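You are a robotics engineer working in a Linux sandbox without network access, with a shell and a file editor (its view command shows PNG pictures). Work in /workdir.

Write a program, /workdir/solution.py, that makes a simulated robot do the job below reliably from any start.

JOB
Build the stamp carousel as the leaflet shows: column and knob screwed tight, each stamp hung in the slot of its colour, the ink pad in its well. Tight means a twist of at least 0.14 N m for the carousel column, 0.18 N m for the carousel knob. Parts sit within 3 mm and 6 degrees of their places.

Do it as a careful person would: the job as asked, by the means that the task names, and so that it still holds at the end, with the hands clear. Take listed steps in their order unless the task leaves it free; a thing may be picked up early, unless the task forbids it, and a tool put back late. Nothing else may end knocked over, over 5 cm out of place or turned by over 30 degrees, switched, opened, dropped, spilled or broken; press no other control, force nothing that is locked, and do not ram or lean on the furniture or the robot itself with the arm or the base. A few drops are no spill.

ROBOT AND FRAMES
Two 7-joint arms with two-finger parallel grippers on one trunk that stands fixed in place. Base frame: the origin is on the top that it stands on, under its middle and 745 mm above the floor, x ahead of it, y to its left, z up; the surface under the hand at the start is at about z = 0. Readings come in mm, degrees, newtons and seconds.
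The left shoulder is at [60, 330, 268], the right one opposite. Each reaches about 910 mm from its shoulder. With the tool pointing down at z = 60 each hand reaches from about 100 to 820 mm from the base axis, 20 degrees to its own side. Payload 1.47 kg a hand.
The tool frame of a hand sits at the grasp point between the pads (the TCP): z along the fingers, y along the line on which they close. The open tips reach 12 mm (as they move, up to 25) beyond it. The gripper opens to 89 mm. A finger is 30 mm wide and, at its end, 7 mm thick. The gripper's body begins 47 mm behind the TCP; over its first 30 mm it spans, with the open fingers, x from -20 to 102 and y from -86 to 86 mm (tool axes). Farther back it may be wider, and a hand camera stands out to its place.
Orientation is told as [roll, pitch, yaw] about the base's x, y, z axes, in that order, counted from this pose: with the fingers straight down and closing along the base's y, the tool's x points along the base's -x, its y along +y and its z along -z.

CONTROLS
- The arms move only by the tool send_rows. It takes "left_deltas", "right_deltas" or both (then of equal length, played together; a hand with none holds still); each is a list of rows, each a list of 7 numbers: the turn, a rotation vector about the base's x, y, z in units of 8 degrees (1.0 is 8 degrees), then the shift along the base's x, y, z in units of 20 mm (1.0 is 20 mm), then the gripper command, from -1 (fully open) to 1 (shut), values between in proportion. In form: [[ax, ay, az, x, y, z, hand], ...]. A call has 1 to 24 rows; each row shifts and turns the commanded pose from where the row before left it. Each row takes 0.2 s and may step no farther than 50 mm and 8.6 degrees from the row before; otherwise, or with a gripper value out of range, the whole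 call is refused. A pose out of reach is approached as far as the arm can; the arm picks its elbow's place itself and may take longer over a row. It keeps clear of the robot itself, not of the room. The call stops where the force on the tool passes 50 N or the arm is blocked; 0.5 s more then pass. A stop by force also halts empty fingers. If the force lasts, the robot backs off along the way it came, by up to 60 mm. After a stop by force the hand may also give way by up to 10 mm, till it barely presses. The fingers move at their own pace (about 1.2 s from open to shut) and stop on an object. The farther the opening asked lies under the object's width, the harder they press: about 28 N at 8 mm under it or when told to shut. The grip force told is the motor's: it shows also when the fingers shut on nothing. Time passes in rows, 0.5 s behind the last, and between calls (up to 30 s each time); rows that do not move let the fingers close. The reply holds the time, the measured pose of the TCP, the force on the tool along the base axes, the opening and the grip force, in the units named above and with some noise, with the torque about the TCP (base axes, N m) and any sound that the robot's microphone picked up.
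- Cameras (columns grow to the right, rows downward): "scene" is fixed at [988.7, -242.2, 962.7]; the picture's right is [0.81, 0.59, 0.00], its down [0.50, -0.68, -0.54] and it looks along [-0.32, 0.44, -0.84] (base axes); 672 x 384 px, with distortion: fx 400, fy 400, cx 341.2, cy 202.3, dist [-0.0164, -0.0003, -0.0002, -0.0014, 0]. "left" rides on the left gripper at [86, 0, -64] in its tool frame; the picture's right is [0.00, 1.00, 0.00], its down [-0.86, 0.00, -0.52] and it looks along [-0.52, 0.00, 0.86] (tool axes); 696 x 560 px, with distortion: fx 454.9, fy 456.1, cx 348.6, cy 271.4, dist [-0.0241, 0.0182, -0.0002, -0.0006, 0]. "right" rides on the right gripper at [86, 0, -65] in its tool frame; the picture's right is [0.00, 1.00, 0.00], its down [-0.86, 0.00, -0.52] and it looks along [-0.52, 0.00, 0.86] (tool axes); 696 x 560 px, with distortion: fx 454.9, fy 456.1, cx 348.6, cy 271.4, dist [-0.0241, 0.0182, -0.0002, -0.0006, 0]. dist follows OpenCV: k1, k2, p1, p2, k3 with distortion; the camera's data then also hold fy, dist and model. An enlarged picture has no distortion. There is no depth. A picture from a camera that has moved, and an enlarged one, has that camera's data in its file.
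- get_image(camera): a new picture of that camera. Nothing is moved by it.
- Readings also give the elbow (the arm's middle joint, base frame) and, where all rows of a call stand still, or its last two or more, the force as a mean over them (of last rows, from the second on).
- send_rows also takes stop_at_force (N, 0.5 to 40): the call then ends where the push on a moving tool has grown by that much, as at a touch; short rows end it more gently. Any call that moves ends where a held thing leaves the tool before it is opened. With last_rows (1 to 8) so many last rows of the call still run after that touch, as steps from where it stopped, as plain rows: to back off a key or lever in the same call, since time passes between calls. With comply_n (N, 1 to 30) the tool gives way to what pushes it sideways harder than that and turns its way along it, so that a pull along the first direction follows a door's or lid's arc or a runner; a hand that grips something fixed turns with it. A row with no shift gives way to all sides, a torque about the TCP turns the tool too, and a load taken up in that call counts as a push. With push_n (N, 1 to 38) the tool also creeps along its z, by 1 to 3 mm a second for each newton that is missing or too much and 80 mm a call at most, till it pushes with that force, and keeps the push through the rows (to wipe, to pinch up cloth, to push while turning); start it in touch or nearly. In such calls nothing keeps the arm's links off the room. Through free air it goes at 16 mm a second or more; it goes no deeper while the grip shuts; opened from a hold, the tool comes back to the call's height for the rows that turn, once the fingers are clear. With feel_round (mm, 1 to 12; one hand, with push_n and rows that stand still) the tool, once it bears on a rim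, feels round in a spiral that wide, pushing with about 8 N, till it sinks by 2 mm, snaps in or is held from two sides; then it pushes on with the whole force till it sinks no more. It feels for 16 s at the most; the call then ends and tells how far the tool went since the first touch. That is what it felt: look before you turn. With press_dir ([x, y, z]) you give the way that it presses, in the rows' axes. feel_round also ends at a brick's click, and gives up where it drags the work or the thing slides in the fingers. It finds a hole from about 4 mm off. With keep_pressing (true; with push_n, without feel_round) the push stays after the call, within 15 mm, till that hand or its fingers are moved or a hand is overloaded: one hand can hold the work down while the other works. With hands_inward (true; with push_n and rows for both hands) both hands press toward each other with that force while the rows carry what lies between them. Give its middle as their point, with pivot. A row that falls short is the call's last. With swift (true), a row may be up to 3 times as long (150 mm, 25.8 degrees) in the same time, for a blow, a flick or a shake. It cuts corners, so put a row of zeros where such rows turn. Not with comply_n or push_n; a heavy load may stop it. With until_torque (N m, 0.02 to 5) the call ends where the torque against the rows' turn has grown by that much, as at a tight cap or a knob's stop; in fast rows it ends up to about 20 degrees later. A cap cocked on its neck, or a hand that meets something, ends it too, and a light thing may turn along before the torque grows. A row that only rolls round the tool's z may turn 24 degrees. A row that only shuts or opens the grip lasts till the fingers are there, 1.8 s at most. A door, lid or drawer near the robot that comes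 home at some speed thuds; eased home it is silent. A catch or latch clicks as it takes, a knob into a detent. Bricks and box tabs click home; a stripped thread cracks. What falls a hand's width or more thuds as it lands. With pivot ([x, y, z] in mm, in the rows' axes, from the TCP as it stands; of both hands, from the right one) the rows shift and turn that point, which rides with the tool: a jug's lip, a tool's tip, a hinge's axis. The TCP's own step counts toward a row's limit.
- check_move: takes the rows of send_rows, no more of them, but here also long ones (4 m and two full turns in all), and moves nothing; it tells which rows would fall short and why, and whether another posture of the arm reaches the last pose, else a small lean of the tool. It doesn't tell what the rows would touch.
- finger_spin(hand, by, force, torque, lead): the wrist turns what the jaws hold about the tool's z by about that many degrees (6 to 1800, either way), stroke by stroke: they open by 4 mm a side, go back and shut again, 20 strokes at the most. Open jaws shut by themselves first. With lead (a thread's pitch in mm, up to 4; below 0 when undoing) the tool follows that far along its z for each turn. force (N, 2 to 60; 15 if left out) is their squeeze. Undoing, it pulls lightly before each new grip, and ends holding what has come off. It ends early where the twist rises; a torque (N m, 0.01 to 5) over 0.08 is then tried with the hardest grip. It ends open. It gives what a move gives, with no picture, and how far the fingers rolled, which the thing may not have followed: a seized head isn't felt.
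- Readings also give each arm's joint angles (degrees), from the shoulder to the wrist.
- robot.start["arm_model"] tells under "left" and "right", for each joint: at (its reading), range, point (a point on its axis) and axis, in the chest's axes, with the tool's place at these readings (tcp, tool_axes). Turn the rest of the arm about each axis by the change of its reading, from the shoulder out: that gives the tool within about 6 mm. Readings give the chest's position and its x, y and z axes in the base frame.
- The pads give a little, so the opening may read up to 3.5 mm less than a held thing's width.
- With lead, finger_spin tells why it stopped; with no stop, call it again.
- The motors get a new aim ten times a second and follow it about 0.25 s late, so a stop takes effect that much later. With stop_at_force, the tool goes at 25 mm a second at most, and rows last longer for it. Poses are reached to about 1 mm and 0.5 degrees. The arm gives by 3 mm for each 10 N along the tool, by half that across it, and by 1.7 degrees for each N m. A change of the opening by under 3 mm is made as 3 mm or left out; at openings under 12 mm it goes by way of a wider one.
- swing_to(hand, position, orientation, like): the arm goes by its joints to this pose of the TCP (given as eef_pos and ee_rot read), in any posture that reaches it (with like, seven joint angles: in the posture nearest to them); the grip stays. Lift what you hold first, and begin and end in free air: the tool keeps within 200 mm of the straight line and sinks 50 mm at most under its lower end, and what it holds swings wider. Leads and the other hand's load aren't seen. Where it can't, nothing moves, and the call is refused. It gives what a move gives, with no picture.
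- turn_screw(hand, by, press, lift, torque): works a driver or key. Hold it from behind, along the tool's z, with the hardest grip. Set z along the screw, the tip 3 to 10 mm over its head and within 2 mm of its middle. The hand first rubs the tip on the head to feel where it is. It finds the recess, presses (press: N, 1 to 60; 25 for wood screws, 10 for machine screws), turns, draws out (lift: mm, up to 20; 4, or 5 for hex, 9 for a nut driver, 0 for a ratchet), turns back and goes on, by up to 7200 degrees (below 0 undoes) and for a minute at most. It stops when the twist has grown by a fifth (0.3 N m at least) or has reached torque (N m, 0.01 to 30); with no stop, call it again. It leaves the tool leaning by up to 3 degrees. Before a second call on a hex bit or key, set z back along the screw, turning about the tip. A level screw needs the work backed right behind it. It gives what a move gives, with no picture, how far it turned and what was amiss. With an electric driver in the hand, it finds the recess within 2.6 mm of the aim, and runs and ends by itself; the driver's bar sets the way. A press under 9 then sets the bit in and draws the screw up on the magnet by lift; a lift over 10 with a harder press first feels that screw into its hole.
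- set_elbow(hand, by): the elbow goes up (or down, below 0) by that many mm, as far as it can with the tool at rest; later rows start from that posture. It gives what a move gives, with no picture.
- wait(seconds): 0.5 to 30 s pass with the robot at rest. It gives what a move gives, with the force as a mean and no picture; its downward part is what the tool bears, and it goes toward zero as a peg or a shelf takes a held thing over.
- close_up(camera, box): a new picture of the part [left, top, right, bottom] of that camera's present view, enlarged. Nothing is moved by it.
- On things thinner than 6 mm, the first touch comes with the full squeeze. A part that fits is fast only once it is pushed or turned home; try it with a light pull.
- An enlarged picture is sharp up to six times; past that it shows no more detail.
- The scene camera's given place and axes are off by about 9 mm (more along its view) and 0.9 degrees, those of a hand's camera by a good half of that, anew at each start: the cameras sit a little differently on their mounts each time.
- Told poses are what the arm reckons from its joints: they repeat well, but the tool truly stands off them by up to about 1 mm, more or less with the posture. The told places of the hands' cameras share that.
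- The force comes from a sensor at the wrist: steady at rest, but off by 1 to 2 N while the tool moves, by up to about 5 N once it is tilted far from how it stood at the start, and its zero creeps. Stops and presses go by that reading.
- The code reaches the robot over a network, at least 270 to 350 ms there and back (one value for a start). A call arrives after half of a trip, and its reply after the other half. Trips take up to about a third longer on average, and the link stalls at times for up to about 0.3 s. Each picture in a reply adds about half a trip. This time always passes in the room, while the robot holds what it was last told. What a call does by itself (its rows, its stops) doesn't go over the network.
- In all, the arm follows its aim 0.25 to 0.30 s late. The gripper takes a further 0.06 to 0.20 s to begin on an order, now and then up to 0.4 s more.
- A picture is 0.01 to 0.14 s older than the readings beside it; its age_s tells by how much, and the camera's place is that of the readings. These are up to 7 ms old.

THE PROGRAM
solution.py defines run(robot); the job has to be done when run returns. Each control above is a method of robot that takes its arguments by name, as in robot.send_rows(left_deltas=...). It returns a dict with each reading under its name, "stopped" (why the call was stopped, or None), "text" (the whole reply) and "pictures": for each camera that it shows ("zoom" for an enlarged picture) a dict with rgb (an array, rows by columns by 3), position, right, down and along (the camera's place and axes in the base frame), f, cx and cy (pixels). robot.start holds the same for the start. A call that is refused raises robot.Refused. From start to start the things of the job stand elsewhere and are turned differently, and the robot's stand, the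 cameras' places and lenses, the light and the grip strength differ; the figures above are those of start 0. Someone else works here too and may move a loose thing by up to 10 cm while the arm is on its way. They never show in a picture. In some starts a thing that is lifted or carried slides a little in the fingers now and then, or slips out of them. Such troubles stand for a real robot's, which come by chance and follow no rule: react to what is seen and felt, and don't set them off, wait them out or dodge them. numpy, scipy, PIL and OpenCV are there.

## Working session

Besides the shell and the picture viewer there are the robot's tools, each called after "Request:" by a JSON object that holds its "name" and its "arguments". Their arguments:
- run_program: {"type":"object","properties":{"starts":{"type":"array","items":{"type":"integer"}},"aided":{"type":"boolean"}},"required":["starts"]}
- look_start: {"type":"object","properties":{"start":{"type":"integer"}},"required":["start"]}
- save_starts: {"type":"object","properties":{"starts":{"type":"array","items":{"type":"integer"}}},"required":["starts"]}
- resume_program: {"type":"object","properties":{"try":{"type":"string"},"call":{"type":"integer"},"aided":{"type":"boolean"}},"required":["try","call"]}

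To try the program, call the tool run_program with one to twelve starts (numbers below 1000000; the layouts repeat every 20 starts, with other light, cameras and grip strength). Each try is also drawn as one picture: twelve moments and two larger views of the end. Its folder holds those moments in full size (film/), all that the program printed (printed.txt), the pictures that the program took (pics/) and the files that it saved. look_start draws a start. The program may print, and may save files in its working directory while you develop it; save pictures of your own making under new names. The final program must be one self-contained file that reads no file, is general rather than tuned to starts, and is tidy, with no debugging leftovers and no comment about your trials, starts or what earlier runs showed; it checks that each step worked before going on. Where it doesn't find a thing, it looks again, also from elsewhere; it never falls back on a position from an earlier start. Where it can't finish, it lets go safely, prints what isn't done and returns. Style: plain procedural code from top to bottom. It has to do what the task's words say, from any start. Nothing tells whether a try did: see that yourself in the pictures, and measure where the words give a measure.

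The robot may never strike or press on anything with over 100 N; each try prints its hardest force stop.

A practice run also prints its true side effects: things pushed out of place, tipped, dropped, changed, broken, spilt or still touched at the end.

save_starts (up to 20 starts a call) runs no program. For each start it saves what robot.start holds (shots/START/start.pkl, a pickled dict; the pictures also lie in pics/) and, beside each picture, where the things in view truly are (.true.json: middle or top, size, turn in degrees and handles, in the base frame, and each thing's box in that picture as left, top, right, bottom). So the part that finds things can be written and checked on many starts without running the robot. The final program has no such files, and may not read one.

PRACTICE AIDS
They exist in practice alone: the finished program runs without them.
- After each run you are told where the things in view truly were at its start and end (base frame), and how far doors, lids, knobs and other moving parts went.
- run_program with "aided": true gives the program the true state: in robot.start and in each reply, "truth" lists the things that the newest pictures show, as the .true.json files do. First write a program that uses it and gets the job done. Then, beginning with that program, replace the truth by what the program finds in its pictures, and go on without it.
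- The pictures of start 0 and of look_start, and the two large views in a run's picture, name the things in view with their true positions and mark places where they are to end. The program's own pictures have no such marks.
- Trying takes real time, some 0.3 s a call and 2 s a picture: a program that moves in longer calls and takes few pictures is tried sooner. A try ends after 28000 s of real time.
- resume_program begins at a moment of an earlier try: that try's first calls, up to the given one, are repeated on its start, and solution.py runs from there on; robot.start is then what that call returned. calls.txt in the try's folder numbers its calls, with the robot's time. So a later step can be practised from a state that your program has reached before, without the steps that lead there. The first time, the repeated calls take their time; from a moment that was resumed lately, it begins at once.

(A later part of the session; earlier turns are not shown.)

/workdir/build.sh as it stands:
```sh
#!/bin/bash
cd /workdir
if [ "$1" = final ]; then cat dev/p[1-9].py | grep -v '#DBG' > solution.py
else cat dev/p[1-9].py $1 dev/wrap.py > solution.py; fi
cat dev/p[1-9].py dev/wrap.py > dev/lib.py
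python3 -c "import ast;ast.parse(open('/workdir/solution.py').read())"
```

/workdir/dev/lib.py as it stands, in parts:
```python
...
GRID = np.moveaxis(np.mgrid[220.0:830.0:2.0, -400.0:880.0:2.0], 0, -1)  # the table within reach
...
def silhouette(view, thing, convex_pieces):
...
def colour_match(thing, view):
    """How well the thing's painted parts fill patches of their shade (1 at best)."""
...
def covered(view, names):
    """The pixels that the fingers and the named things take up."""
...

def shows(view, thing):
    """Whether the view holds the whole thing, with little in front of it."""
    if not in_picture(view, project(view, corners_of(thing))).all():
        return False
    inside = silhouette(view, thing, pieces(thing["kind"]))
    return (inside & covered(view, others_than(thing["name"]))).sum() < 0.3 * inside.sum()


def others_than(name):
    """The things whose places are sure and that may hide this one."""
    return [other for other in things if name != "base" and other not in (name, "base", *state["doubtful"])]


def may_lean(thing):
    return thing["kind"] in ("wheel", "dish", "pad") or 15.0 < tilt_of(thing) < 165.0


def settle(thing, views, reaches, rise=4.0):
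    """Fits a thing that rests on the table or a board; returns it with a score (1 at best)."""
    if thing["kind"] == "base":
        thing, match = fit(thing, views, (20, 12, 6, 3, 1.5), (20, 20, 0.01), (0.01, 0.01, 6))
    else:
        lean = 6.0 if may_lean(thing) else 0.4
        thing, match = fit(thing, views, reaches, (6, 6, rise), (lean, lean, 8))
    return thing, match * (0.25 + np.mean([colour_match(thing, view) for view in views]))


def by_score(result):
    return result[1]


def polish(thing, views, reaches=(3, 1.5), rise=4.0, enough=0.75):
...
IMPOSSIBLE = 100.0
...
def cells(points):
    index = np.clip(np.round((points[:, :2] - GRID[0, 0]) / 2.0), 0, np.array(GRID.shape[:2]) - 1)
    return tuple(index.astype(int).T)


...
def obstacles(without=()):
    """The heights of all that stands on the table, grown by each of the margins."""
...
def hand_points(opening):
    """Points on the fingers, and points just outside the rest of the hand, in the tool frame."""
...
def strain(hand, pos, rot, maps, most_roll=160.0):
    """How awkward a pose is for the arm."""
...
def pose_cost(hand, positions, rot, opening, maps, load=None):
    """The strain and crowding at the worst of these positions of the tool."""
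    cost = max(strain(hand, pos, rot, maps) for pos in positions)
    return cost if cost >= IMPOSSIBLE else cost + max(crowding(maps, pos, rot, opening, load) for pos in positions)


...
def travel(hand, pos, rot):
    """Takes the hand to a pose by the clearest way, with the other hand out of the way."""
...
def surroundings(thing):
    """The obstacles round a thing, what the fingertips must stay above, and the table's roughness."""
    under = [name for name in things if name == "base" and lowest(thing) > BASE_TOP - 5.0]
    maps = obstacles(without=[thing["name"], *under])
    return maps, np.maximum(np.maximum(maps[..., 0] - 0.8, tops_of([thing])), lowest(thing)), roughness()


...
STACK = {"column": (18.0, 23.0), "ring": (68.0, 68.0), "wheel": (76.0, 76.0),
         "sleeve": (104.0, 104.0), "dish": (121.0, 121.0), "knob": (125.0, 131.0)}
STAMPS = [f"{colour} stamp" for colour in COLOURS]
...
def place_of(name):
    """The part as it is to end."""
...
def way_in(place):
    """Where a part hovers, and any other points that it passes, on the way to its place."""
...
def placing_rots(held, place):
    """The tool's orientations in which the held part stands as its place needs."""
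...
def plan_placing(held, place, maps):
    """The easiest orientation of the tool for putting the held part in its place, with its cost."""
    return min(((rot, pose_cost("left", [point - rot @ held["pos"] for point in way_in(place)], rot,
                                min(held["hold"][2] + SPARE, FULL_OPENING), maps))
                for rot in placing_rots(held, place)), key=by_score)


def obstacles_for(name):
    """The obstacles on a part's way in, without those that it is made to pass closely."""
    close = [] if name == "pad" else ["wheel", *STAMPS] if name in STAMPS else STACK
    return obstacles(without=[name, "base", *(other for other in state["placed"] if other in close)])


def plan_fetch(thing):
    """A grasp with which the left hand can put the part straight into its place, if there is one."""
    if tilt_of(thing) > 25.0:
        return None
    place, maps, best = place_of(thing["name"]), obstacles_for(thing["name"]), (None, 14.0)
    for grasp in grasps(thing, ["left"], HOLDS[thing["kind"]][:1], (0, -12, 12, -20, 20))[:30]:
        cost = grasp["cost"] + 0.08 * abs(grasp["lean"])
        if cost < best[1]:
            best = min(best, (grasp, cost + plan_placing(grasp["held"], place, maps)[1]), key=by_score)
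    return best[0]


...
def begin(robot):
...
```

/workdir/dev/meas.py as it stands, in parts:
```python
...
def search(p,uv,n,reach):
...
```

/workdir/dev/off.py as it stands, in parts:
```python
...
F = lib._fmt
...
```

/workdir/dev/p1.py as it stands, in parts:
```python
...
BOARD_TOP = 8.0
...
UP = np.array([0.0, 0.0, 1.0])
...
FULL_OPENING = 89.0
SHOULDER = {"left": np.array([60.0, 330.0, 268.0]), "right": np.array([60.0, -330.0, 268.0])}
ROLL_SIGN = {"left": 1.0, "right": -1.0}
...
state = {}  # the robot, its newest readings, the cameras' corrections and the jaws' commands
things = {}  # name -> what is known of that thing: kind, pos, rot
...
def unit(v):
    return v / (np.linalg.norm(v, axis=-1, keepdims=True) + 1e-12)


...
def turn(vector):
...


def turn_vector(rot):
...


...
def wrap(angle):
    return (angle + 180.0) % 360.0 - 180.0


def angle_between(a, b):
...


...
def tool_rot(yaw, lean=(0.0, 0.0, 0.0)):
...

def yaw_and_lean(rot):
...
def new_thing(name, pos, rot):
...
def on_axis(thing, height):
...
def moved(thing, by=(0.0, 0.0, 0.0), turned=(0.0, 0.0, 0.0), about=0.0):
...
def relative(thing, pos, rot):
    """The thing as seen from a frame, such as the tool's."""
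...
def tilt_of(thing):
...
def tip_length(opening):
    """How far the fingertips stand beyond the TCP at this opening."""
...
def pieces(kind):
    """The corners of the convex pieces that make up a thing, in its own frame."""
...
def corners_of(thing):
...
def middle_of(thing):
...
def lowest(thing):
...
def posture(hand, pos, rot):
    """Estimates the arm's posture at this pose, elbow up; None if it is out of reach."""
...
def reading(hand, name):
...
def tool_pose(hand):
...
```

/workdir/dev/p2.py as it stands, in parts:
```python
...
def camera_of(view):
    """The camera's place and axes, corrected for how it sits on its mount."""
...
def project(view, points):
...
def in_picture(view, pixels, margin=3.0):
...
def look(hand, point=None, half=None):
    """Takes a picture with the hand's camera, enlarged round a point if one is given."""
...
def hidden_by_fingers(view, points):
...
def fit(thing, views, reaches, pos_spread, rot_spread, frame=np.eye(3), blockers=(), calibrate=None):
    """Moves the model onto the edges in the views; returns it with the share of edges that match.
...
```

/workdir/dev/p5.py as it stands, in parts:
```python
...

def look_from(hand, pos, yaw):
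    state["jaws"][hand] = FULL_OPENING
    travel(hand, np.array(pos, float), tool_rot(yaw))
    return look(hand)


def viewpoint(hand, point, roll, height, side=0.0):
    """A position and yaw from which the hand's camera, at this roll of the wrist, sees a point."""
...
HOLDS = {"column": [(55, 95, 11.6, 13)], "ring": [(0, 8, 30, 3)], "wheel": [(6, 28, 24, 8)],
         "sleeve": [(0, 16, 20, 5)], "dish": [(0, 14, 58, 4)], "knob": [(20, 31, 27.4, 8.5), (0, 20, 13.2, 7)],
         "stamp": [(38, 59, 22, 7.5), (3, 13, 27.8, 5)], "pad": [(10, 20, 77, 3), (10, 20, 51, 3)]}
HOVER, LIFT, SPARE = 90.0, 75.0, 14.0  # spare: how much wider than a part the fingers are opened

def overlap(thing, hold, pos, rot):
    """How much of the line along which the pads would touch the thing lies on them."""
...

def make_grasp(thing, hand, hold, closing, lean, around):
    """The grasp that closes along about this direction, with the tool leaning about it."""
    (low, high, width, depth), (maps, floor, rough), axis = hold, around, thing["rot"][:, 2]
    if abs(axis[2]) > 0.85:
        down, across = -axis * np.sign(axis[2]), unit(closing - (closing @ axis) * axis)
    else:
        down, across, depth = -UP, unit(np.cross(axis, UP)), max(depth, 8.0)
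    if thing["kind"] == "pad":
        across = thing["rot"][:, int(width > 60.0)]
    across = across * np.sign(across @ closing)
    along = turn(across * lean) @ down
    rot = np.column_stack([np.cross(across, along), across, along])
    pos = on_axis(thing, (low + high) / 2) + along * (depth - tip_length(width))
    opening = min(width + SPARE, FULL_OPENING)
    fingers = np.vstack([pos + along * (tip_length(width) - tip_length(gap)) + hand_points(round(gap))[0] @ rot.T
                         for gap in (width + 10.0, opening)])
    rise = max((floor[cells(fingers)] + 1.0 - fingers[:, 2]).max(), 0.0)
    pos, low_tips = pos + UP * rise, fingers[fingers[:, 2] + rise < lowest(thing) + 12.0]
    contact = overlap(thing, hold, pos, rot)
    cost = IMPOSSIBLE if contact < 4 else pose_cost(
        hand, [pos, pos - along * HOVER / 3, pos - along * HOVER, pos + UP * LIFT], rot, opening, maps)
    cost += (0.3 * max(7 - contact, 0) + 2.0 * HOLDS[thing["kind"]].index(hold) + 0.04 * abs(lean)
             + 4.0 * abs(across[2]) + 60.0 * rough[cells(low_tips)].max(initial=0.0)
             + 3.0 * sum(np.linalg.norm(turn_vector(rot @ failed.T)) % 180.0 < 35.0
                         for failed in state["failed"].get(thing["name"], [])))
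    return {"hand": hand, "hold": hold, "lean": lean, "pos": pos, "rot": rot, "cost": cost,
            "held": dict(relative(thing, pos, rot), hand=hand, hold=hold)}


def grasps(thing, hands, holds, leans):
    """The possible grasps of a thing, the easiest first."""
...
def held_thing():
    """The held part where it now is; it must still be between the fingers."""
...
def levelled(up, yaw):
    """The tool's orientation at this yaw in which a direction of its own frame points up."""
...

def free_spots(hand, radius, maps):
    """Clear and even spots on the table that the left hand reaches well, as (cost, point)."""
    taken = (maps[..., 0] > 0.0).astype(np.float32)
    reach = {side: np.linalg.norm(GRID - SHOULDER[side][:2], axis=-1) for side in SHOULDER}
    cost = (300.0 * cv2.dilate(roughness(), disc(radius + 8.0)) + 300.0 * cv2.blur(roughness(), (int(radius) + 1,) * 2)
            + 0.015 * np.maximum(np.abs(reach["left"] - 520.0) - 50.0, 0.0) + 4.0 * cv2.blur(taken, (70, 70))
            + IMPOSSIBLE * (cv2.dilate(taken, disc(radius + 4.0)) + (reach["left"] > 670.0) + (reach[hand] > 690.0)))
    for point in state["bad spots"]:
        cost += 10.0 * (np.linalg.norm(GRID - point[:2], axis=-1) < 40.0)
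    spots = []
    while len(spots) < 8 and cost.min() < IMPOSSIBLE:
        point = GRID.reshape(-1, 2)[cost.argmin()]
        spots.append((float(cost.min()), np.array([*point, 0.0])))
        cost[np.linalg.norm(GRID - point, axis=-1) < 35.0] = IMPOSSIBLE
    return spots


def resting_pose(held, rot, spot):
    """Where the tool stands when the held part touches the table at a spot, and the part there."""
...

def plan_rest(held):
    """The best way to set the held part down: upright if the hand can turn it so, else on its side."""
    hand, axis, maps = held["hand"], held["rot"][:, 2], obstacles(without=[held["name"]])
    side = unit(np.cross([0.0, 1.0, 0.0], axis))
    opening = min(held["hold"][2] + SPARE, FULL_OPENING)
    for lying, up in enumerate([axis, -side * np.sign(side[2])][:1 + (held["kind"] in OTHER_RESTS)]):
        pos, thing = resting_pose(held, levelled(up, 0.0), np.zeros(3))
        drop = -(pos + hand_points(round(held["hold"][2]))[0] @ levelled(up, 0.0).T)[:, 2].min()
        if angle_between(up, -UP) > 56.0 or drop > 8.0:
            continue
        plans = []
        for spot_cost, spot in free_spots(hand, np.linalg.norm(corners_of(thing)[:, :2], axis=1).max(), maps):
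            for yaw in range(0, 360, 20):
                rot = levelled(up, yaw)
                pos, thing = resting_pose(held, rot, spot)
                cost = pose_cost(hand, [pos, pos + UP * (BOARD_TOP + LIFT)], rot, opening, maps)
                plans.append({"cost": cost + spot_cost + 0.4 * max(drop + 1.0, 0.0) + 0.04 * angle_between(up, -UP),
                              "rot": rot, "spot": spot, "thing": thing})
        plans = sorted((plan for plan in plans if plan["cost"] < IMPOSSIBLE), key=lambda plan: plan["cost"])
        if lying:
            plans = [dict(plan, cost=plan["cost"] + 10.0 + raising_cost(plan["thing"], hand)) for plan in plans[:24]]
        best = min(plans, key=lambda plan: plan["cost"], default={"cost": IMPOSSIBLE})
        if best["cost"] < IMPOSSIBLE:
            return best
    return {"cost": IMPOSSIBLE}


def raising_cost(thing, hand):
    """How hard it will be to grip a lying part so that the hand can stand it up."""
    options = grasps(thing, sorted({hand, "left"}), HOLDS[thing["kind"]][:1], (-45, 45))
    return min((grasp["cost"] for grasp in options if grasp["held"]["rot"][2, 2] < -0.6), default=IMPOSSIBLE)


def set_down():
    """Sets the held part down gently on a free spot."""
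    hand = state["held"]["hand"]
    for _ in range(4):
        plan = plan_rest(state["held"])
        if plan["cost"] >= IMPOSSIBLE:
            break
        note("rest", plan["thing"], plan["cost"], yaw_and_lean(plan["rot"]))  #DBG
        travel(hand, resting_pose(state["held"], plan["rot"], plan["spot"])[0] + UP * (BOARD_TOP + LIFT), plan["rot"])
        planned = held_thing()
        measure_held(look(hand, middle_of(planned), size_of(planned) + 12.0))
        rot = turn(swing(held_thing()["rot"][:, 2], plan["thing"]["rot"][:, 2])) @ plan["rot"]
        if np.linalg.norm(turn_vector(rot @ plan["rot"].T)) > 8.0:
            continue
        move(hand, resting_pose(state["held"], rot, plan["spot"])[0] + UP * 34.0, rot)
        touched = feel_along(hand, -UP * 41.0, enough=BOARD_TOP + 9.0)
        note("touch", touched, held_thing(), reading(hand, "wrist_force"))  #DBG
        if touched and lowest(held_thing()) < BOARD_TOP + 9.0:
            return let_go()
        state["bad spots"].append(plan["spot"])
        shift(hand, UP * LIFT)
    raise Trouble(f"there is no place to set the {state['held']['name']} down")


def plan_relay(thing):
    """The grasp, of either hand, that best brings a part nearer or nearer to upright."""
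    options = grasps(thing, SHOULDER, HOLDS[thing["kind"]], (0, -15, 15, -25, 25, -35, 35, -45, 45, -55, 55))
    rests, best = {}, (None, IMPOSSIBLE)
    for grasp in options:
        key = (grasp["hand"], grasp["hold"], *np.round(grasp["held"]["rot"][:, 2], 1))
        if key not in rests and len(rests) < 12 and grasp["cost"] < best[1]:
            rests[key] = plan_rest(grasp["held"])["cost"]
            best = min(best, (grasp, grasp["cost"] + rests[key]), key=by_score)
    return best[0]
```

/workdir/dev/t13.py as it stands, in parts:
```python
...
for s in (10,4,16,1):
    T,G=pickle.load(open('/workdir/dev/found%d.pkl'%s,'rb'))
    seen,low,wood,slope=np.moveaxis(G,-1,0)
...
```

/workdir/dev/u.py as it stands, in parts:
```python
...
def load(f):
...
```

View /workdir/v/a.png

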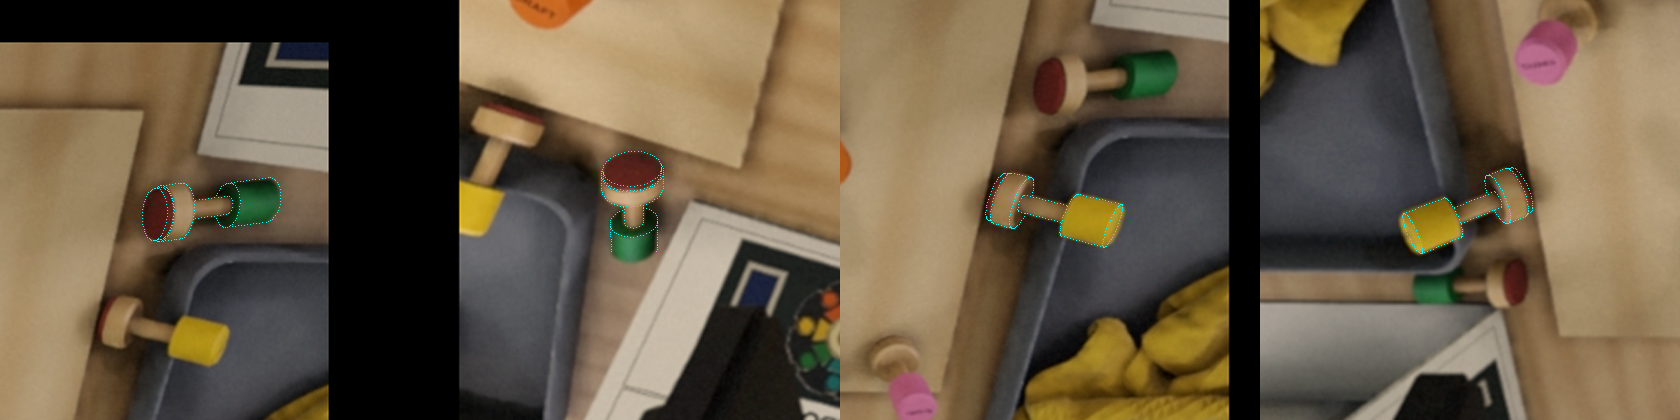

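```bash
cd /workdir && cat > ed.py <<'E'
"""helpers to edit the source parts"""
import re,glob
def rep(old,new,count=1):
    hits=[p for p in sorted(glob.glob('/workdir/dev/p[1-9].py')) if old in open(p).read()]
    assert len(hits)==1,(hits,old)
    s=open(hits[0]).read(); assert s.count(old)==count,(s.count(old),old); open(hits[0],'w').write(s.replace(old,new))
def fun(name,new):
    """replace a whole function (new may be empty or hold several)"""
    for p in sorted(glob.glob('/workdir/dev/p[1-9].py')):
        s=open(p).read(); m=re.search(r'^def %s\(.*?(?=^\S|\Z)'%name,s,re.S|re.M)
        if m:
            m=re.search(r'^def %s\(.*?\n(?:(?:[ \t].*)?\n)*'%name,s if s.endswith('\n') else s+'\n',re.M)
            body=m.group(0); tail=body[len(body.rstrip('\n')):]
            open(p,'w').write(s[:m.start()]+(new.strip('\n')+tail if new.strip() else '')+s[m.end():]); return
    raise KeyError(name)
E
python3 - <<'E'
from ed import *
# ---- p3
fun('shows','''
def shows(view, thing):
    """Whether the view holds the whole thing, with little in front of it."""
    corners = corners_of(thing)
    if not in_picture(view, project(view, corners)).all() or hidden_by_fingers(view, corners).mean() > 0.2:
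        return False
    inside = silhouette(view, thing, pieces(thing["kind"]))
    return (inside & covered(view, others_than(thing["name"]))).sum() < 0.3 * inside.sum()
''')
fun('settle','''
def settle(thing, views, reaches, rise=4.0):
    """Fits a thing that rests on the table or a board; returns it with a score (1 at best)."""
    lean = 6.0 if may_lean(thing) else 0.4
    if thing["kind"] == "base":
        thing, match = fit(thing, views, (20, 12, 6, 3, 1.5), (20, 20, 0.01), (0.01, 0.01, 6))
    else:
        thing, match = fit(thing, views, reaches, (6, 6, rise), (lean, lean, 8))
    if lowest(thing) < -1.5:
        sight = middle_of(thing) - camera_of(views[0])[0]
        thing = moved(thing, -sight * lowest(thing) / sight[2])
        thing, match = fit(thing, views, reaches[-2:], (6, 6, 0.05), (lean, lean, 8))
    return thing, match * (0.25 + np.mean([colour_match(thing, view) for view in views]))
''')
# ---- p4
fun('route','''
def yaw_sweep(hand, pos, rot):
    """The turn about the plumb line that takes the tool to a pose within the wrist's range."""
    roll = posture(hand, pos, rot)["roll"] - ROLL_SIGN[hand] * reading(hand, "joint angles")[6]
    return roll + wrap(yaw_and_lean(rot)[0] - yaw_and_lean(tool_pose(hand)[1])[0] - roll)


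def route(hand, pos, rot, via):
    """The poses on the way to a pose; the tool turns between the two via points."""
    start, start_rot = tool_pose(hand)
    (yaw, lean), end_lean, sweep = yaw_and_lean(start_rot), yaw_and_lean(rot)[1], yaw_sweep(hand, pos, rot)
    turning = abs(sweep) + np.linalg.norm(end_lean - lean)
    corners = np.column_stack([[start, *via, pos], [0.0, 0.0, 1.0, 1.0]])
    poses = []
    for a, b in zip(corners, corners[1:]):
        count = int(np.ceil(max(np.linalg.norm((b - a)[:3]) / 38.0, (b - a)[3] * turning / 8.0)))
        for *point, share in [*np.linspace(a, b, count + 1)[1:], b][:2 * count]:
            poses.append((np.array(point), tool_rot(yaw + share * sweep, lean + share * (end_lean - lean))))
    return poses or [(pos, rot)]
''')
# ---- p5
fun('look_from','''
def look_from(hand, pos, yaw):
    if not state["held"]:
        state["jaws"][hand] = FULL_OPENING
    travel(hand, np.array(pos, float), tool_rot(yaw))
    return look(hand)
''')
fun('make_grasp','''
def grasp_pose(thing, hold, closing, lean):
    """The tool's pose that closes on a thing along about this direction, leaning about it."""
    (low, high, width, depth), axis = hold, thing["rot"][:, 2]
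    if abs(axis[2]) > 0.85:
        down, across = -axis * np.sign(axis[2]), unit(closing - (closing @ axis) * axis)
    else:
        down, across, depth = -UP, unit(np.cross(axis, UP)), max(depth, 8.0)
    if thing["kind"] == "pad":
        across = thing["rot"][:, int(width > 60.0)]
    across = across * np.sign(across @ closing)
    along = turn(across * lean) @ down
    return (on_axis(thing, (low + high) / 2) + along * (depth - tip_length(width)),
            np.column_stack([np.cross(across, along), across, along]))


def make_grasp(thing, hand, hold, closing, lean, around):
    """A grasp, raised until the fingertips are clear, with its cost."""
    (pos, rot), (maps, floor, rough), width = grasp_pose(thing, hold, closing, lean), around, hold[2]
    along, opening = rot[:, 2], min(width + SPARE, FULL_OPENING)
    fingers = np.vstack([pos + along * (tip_length(width) - tip_length(gap)) + hand_points(round(gap))[0] @ rot.T
                         for gap in (width + 10.0, opening)])
    rise = max((floor[cells(fingers)] + 1.0 - fingers[:, 2]).max(), 0.0)
    pos, low_tips = pos + UP * rise, fingers[fingers[:, 2] + rise < lowest(thing) + 12.0]
    contact = overlap(thing, hold, pos, rot)
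    cost = IMPOSSIBLE if contact < 4 else pose_cost(
        hand, [pos, pos - along * HOVER / 3, pos - along * HOVER, pos + UP * LIFT], rot, opening, maps)
    cost += (0.3 * max(7 - contact, 0) + 2.0 * HOLDS[thing["kind"]].index(hold) + 0.04 * abs(lean)
             + 4.0 * abs(rot[2, 1]) + 60.0 * rough[cells(low_tips)].max(initial=0.0)
             + 3.0 * sum(np.linalg.norm(turn_vector(rot @ failed.T)) % 180.0 < 35.0
                         for failed in state["failed"].get(thing["name"], [])))
    return {"hand": hand, "hold": hold, "lean": lean, "pos": pos, "rot": rot, "cost": cost,
            "held": dict(relative(thing, pos, rot), hand=hand, hold=hold)}
''')
rep('''def free_spots(hand, radius, maps):
    """Clear and even spots on the table that the left hand reaches well, as (cost, point)."""''',
'''def free_spots(hand, radius, maps, origin):
    """Clear and even spots on the table that the left hand reaches well, as (cost, point)."""''')
rep('''+ 4.0 * cv2.blur(taken, (70, 70))
''','''+ 4.0 * cv2.blur(taken, (70, 70))
            + 0.003 * np.linalg.norm(GRID - origin[:2], axis=-1)
''')
fun('plan_rest','''
def resting_way(held):
    """How the held part can come to rest, upright or else on its side: what points up, and the cost."""
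    axis = held["rot"][:, 2]
    side = unit(np.cross([0.0, 1.0, 0.0], axis))
    for cost, up in [(0.0, axis), (12.0, -side * np.sign(side[2]))][:1 + (held["kind"] in ROLLING)]:
        rot, lean = levelled(up, 0.0), angle_between(up, -UP)
        fingers = resting_pose(held, rot, np.zeros(3))[0] + hand_points(round(held["hold"][2]))[0] @ rot.T
        if lean < 57.0 and fingers[:, 2].min() > -8.0:
            return up, cost + 0.04 * lean + 0.4 * max(1.0 - fingers[:, 2].min(), 0.0)
    return None, IMPOSSIBLE


def raising_cost(thing, maps):
    """How hard it will be to grip a lying part so that the left hand can stand it up."""
    hold, across = HOLDS[thing["kind"]][0], np.cross(thing["rot"][:, 2], UP)
    poses = [grasp_pose(thing, hold, sign * across, sign * -45.0) for sign in (1, -1)]
    return min(pose_cost("left", [pos + UP * 8.0, pos - rot[:, 2] * HOVER], rot, hold[2] + SPARE, maps)
               for pos, rot in poses)


def plan_rest(held, origin, maps):
    """The best spot, not far from the origin, and turn of the tool for setting the held part down."""
    (up, way_cost), hand = resting_way(held), held["hand"]
    opening, best = min(held["hold"][2] + SPARE, FULL_OPENING), {"cost": IMPOSSIBLE}
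    if way_cost >= IMPOSSIBLE:
        return best
    radius = np.linalg.norm(corners_of(resting_pose(held, levelled(up, 0.0), np.zeros(3))[1])[:, :2], axis=1).max()
    for spot_cost, spot in free_spots(hand, radius, maps, origin):
        for yaw in range(0, 360, 20):
            rot = levelled(up, yaw)
            pos, thing = resting_pose(held, rot, spot)
            cost = way_cost + spot_cost + pose_cost(hand, [pos, pos + UP * (BOARD_TOP + LIFT)], rot, opening, maps)
            if cost < best["cost"] and tilt_of(thing) > 45.0:
                cost += raising_cost(thing, maps)
            if cost < best["cost"]:
                best = {"cost": cost, "rot": rot, "spot": spot, "thing": thing}
    return best
''')
s=open('dev/p5.py').read()
import re
i=s.index('def raising_cost(thing, hand)'); j=s.index('def set_down'); open('dev/p5.py','w').write(s[:i]+s[j:])
rep('plan = plan_rest(state["held"])','plan = plan_rest(state["held"], held_thing()["pos"], obstacles())')
fun('plan_relay','''
def plan_relay(thing):
    """The grasp, of either hand, that best brings a part nearer or nearer to upright."""
    options = grasps(thing, SHOULDER, HOLDS[thing["kind"]], (0, -15, 15, -25, 25, -35, 35, -45, 45, -55, 55))
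    options = [(grasp, grasp["cost"] + resting_way(grasp["held"])[1]) for grasp in options]
    maps, tried, best = obstacles(without=[thing["name"]]), set(), (None, IMPOSSIBLE)
    for grasp, least_cost in sorted(options, key=by_score):
        key = (grasp["hand"], grasp["hold"], *np.round(grasp["held"]["rot"][:, 2], 1))
        if key not in tried and len(tried) < 12 and least_cost < best[1] - 3.0:
            tried.add(key)
            best = min(best, (grasp, grasp["cost"] + plan_rest(grasp["held"], thing["pos"], maps)["cost"]), key=by_score)
    return best[0]
''')
rep('''HOVER, LIFT, SPARE =''','''ROLLING = ("column", "sleeve", "knob", "stamp")  # the parts that can lie on their side
HOVER, LIFT, SPARE =''')
# ---- p6
fun('plan_fetch','''
def plan_fetch(thing, most_cost):
    """A grasp with which the left hand can put the part straight into its place, if there is one."""
    if tilt_of(thing) > 25.0:
        return None
    place, maps, best, placing = place_of(thing["name"]), obstacles_for(thing["name"]), (None, most_cost), {}
    for grasp in grasps(thing, ["left"], HOLDS[thing["kind"]][:1], (0, -12, 12, -20, 20, -30, 30)):
        cost, key = grasp["cost"] + 0.08 * abs(grasp["lean"]), grasp["lean"]
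        if cost < best[1]:
            if key not in placing or thing["kind"] in ("wheel", "pad"):
                placing[key] = plan_placing(grasp["held"], place, maps)[1]
            best = min(best, (grasp, cost + placing[key]), key=by_score)
    return best[0]
''')
E
cat > dev/t15.py <<'E'
from off import *
import time
state['verbose']=0
for s in map(int,sys.argv[1:]):
    T,G=pickle.load(open('/workdir/dev/found%d.pkl'%s,'rb')); begin(FakeRobot); things.update(T); state['ground']=G
    out=[]
    for n in list(STACK)+sorted(STAMPS,key=ease_of)+['pad']:
        t0=time.time(); line=n[:4]+':'
        for k in range(4):
            g=plan_fetch(things[n],IMPOSSIBLE if k else 8.0)
            if g: line+=' D%d(%.1f+%.1f)'%(g['lean'],g['cost'],plan_placing(g['held'],place_of(n),obstacles_for(n))[1]); break
            g=plan_relay(things[n])
            if not g: line+=' FAIL'; break
            r=plan_rest(g['held'],things[n]['pos'],obstacles([n])); line+=' %s h%d l%d(%.1f)->%s t%d(%.1f)'%(g['hand'][0],HOLDS[things[n]['kind']].index(g['hold']),g['lean'],g['cost'],r['spot'][:2].astype(int),tilt_of(r['thing']),r['cost'])
            th=r['thing']; things[n]=new_thing(n,th['pos']+UP*8,th['rot'])
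        things[n]=place_of(n); state['placed'].add(n)
        if 'D0(0' not in line[:11] and 'D0(1' not in line[:11] and 'D0(2' not in line[:11]: out.append(line+(' [%.0fs]'%(time.time()-t0) if time.time()-t0>4 else ''))
    print(s,' | '.join(out),flush=True)
E
./build.sh; cd dev; (python3 t15.py 10 4 1 2 & python3 t15.py 13 16 8 19; wait)
```

```text
13 whee: D12(0.7+0.0) | dish: D20(4.9+0.1) | knob: r h1 l55(4.9)->[490 -60] t90(20.1) r h0 l-35(2.0)->[524 -28] t0(6.8) D0(0.0+0.0) [5s] | purp: l h0 l0(5.5)->[554 588] t0(5.0) D0(0.0+0.9) | pink: l h1 l15(6.9)->[524 616] t90(18.7) l h0 l-35(1.9)->[554 588] t0(5.7) D0(0.0+0.8) [4s]
10 dish: r h0 l15(3.6)->[600 -50] t0(7.9) D0(1.5+0.0) | knob: D12(1.6+0.0) | blue: l h0 l25(2.2)->[630 496] t0(4.5) D0(0.0+0.8) | yell: l h0 l0(5.7)->[628 492] t0(5.5) D0(0.0+0.8) | gree: FAIL | teal: l h1 l15(5.1)->[612 488] t90(18.4) l h0 l45(3.1)->[628 492] t0(4.6) D0(0.0+0.9) | pad: l h1 l0(2.4)->[602 498] t0(4.7) l h0 l0(0.9)->[602 498] t0(4.0) l h0 l0(0.8)->[602 498] t0(4.0) l h0 l0(0.8)->[602 498] t0(4.0) [4s]
4 dish: D12(3.7+0.0) | knob: r h1 l55(5.0)->[534 -24] t90(19.6) l h0 l55(4.6)->[526 -24] t0(4.1) D0(0.0+0.0) [4s] | yell: D12(0.5+1.3) | blue: l h0 l15(3.8)->[526 598] t90(19.0) l h0 l-35(2.0)->[528 646] t0(5.8) D0(0.0+0.8)
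16 dish: r h0 l0(1.9)->[582 -44] t0(5.8) D0(0.6+0.0) | knob: D20(2.2+0.1) | purp: D12(0.7+5.3) | teal: D12(1.1+1.7) | gree: l h0 l15(4.3)->[538 614] t90(18.7) l h0 l-35(2.0)->[552 636] t0(5.7) D0(0.0+1.0) | oran: l h0 l15(4.9)->[538 614] t90(18.6) l h0 l-35(2.0)->[552 636] t0(5.7) D0(0.0+0.8) | pink: l h1 l25(7.4)->[520 580] t90(20.1) l h0 l-35(2.0)->[552 630] t0(5.8) D0(0.0+0.9)
1 dish: D12(3.3+0.0) | knob: r h0 l15(0.6)->[544 -20] t0(5.4) D0(0.0+0.0) | red : D12(0.5+1.0) | blue: l h0 l0(2.5)->[512 628] t90(17.8) l h0 l-35(2.0)->[544 644] t0(5.6) D0(0.0+0.8) [4s] | pink: l h0 l25(5.4)->[512 628] t90(19.6) l h0 l-35(1.9)->[544 644] t0(5.6) D0(0.0+0.9)
8 slee: D0(4.6+0.0) | dish: D12(3.9+0.0) | knob: D20(2.4+0.0) | pink: l h0 l0(1.9)->[436 644] t90(18.0) l h0 l-35(2.0)->[456 662] t0(6.5) D0(0.0+0.8) | purp: l h0 l15(3.9)->[436 634] t90(19.4) l h0 l-35(2.0)->[460 650] t0(6.5) D0(0.0+0.8) [5s] | pad: l h0 l25(5.0)->[704 376] t0(7.6) D0(0.3+0.4)
19 dish: r h0 l0(2.0)->[526 -46] t0(3.8) D0(0.3+0.0) | knob: D20(2.1+0.0) | red : D12(1.9+0.9) | oran: D12(3.0+1.7)
2 slee: r h0 l0(1.9)->[534 -20] t0(4.1) D0(1.6+0.0) | dish: r h0 l15(4.0)->[578 124] t0(7.9) D0(0.8+0.0) | knob: D12(0.5+0.0) | oran: D-12(1.9+0.8) | pink: D20(2.0+1.1) | purp: l h0 l15(3.2)->[560 602] t90(19.4) l h0 l-35(2.0)->[622 588] t0(6.6) D0(0.0+0.8) [5s] | yell: l h0 l15(4.7)->[614 608] t90(19.5) l h0 l45(3.0)->[622 588] t0(5.3) D0(0.0+0.8)
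```

```bash
cd /workdir && cat > /tmp/e.py <<'E'
import sys; sys.path.insert(0,'dev')
from off import *
T,G=pickle.load(open('/workdir/dev/found10.pkl','rb')); things.update(T); state['ground']=G
for n in list(STACK)+[s for s in STAMPS if s[0] not in 'gt']: things[n]=place_of(n); state['placed'].add(n)
def why(maps,pos,rot,opening,hand='left'):
    fingers, body = (pos + points @ rot.T for points in hand_points(round(opening)))
    o=[]
    for nm,P in (('f',fingers),('b',body)):
        bad=maps[cells(P)][:,0]>P[:,2]
        if bad.any(): o.append('%s%d@%s tool%s'%(nm,bad.sum(),F(P[bad].mean(0)),F((P[bad].mean(0)-pos)@rot)))
    a=posture(hand,pos,rot)
    return o,'strain %.1f'%strain(hand,pos,rot,maps), a and F([a['stoop'],a['bend'],a['roll']])
th=things['green stamp']; ar=surroundings(th)
for sign in (1,-1):
  for lean in (0,15,25,35,45,55):
    g=make_grasp(th,'left',HOLDS['stamp'][1],sign*np.cross(th['rot'][:,2],UP),sign*lean,ar)
    print(sign,lean,'%.1f'%g['cost'],F(g['pos']),F(grasp_pose(th,HOLDS['stamp'][1],sign*np.cross(th['rot'][:,2],UP),sign*lean)[0]),why(ar[0],g['pos'],g['rot'],42))
th=new_thing('pad',[602,498,8],np.eye(3)); g=grasps(th,['left'],HOLDS['pad'][:1],(0,))[0]; pl=place_of('pad'); maps=obstacles_for('pad')
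for n in ('green stamp','teal stamp'): things[n]=place_of(n)
maps=obstacles_for('pad')
for rot in placing_rots(g['held'],pl): print([why(maps,p-rot@g['held']['pos'],rot,89) for p in way_in(pl)])
print(F(pl),F(things['leaflet']))
m=ar[0][...,0]; im=np.clip(m*2+60,0,255).astype(np.uint8)[30:130,380:500]; Image.fromarray(cv2.resize(im,None,fx=6,fy=6,interpolation=0)).save('v/a.png')
E
python3 /tmp/e.py
```

```text
1 0 104.1 [366.5 482.2 59.0] [366.5 482.2 33.2] (['b10@[264.7 452.1 138.4] tool[104.6 -18.0 -79.3]'], 'strain 100.0', '[-4.65 29.79 160.30]')
1 15 104.7 [370.9 482.7 55.5] [370.9 482.7 32.6] ([], 'strain 100.0', '[5.25 48.17 167.30]')
1 25 105.1 [373.6 483.0 52.3] [373.6 483.0 31.6] ([], 'strain 100.0', '[13.11 59.86 169.65]')
1 35 105.5 [376.1 483.3 48.6] [376.1 483.3 30.2] ([], 'strain 100.0', '[21.61 71.27 171.10]')
1 45 105.9 [378.4 483.6 44.4] [378.4 483.6 28.3] ([], 'strain 100.0', '[30.59 82.52 171.97]')
1 55 107.8 [380.2 483.8 40.0] [380.2 483.8 26.0] ([], 'strain 100.0', '[39.96 93.72 172.40]')
-1 0 104.1 [366.5 482.2 59.0] [366.5 482.2 33.2] ([], 'strain 0.5', '[-4.65 29.79 -19.70]')
-1 15 104.7 [370.9 482.7 55.5] [370.9 482.7 32.6] ([], 'strain 0.0', '[5.25 48.17 -12.70]')
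-1 25 105.1 [373.6 483.0 52.3] [373.6 483.0 31.6] ([], 'strain 0.0', '[13.11 59.86 -10.35]')
-1 35 105.5 [376.1 483.3 48.6] [376.1 483.3 30.2] ([], 'strain 0.0', '[21.61 71.27 -8.90]')
-1 45 105.9 [378.4 483.6 44.4] [378.4 483.6 28.3] ([], 'strain 0.0', '[30.59 82.52 -8.03]')
-1 55 107.8 [380.2 483.8 40.0] [380.2 483.8 26.0] ([], 'strain 0.0', '[39.96 93.72 -7.60]')
[([], 'strain 100.0', '[10.61 36.09 -173.70]'), ([], 'strain 100.0', '[14.57 31.59 -173.70]')]
[(['b3@[611.0 258.6 131.6] tool[108.5 14.0 -63.0]'], 'strain 0.0', '[10.61 36.09 6.30]'), (['b15@[599.8 264.3 110.7] tool[97.2 8.4 -70.0]'], 'strain 0.3', '[14.57 31.59 6.30]')]
<pad [502.7 274.2 12.0] t0.0>-23 y179.1> <leaflet [352.2 245.3 0.0] t0.0>-82 y0.0>
```

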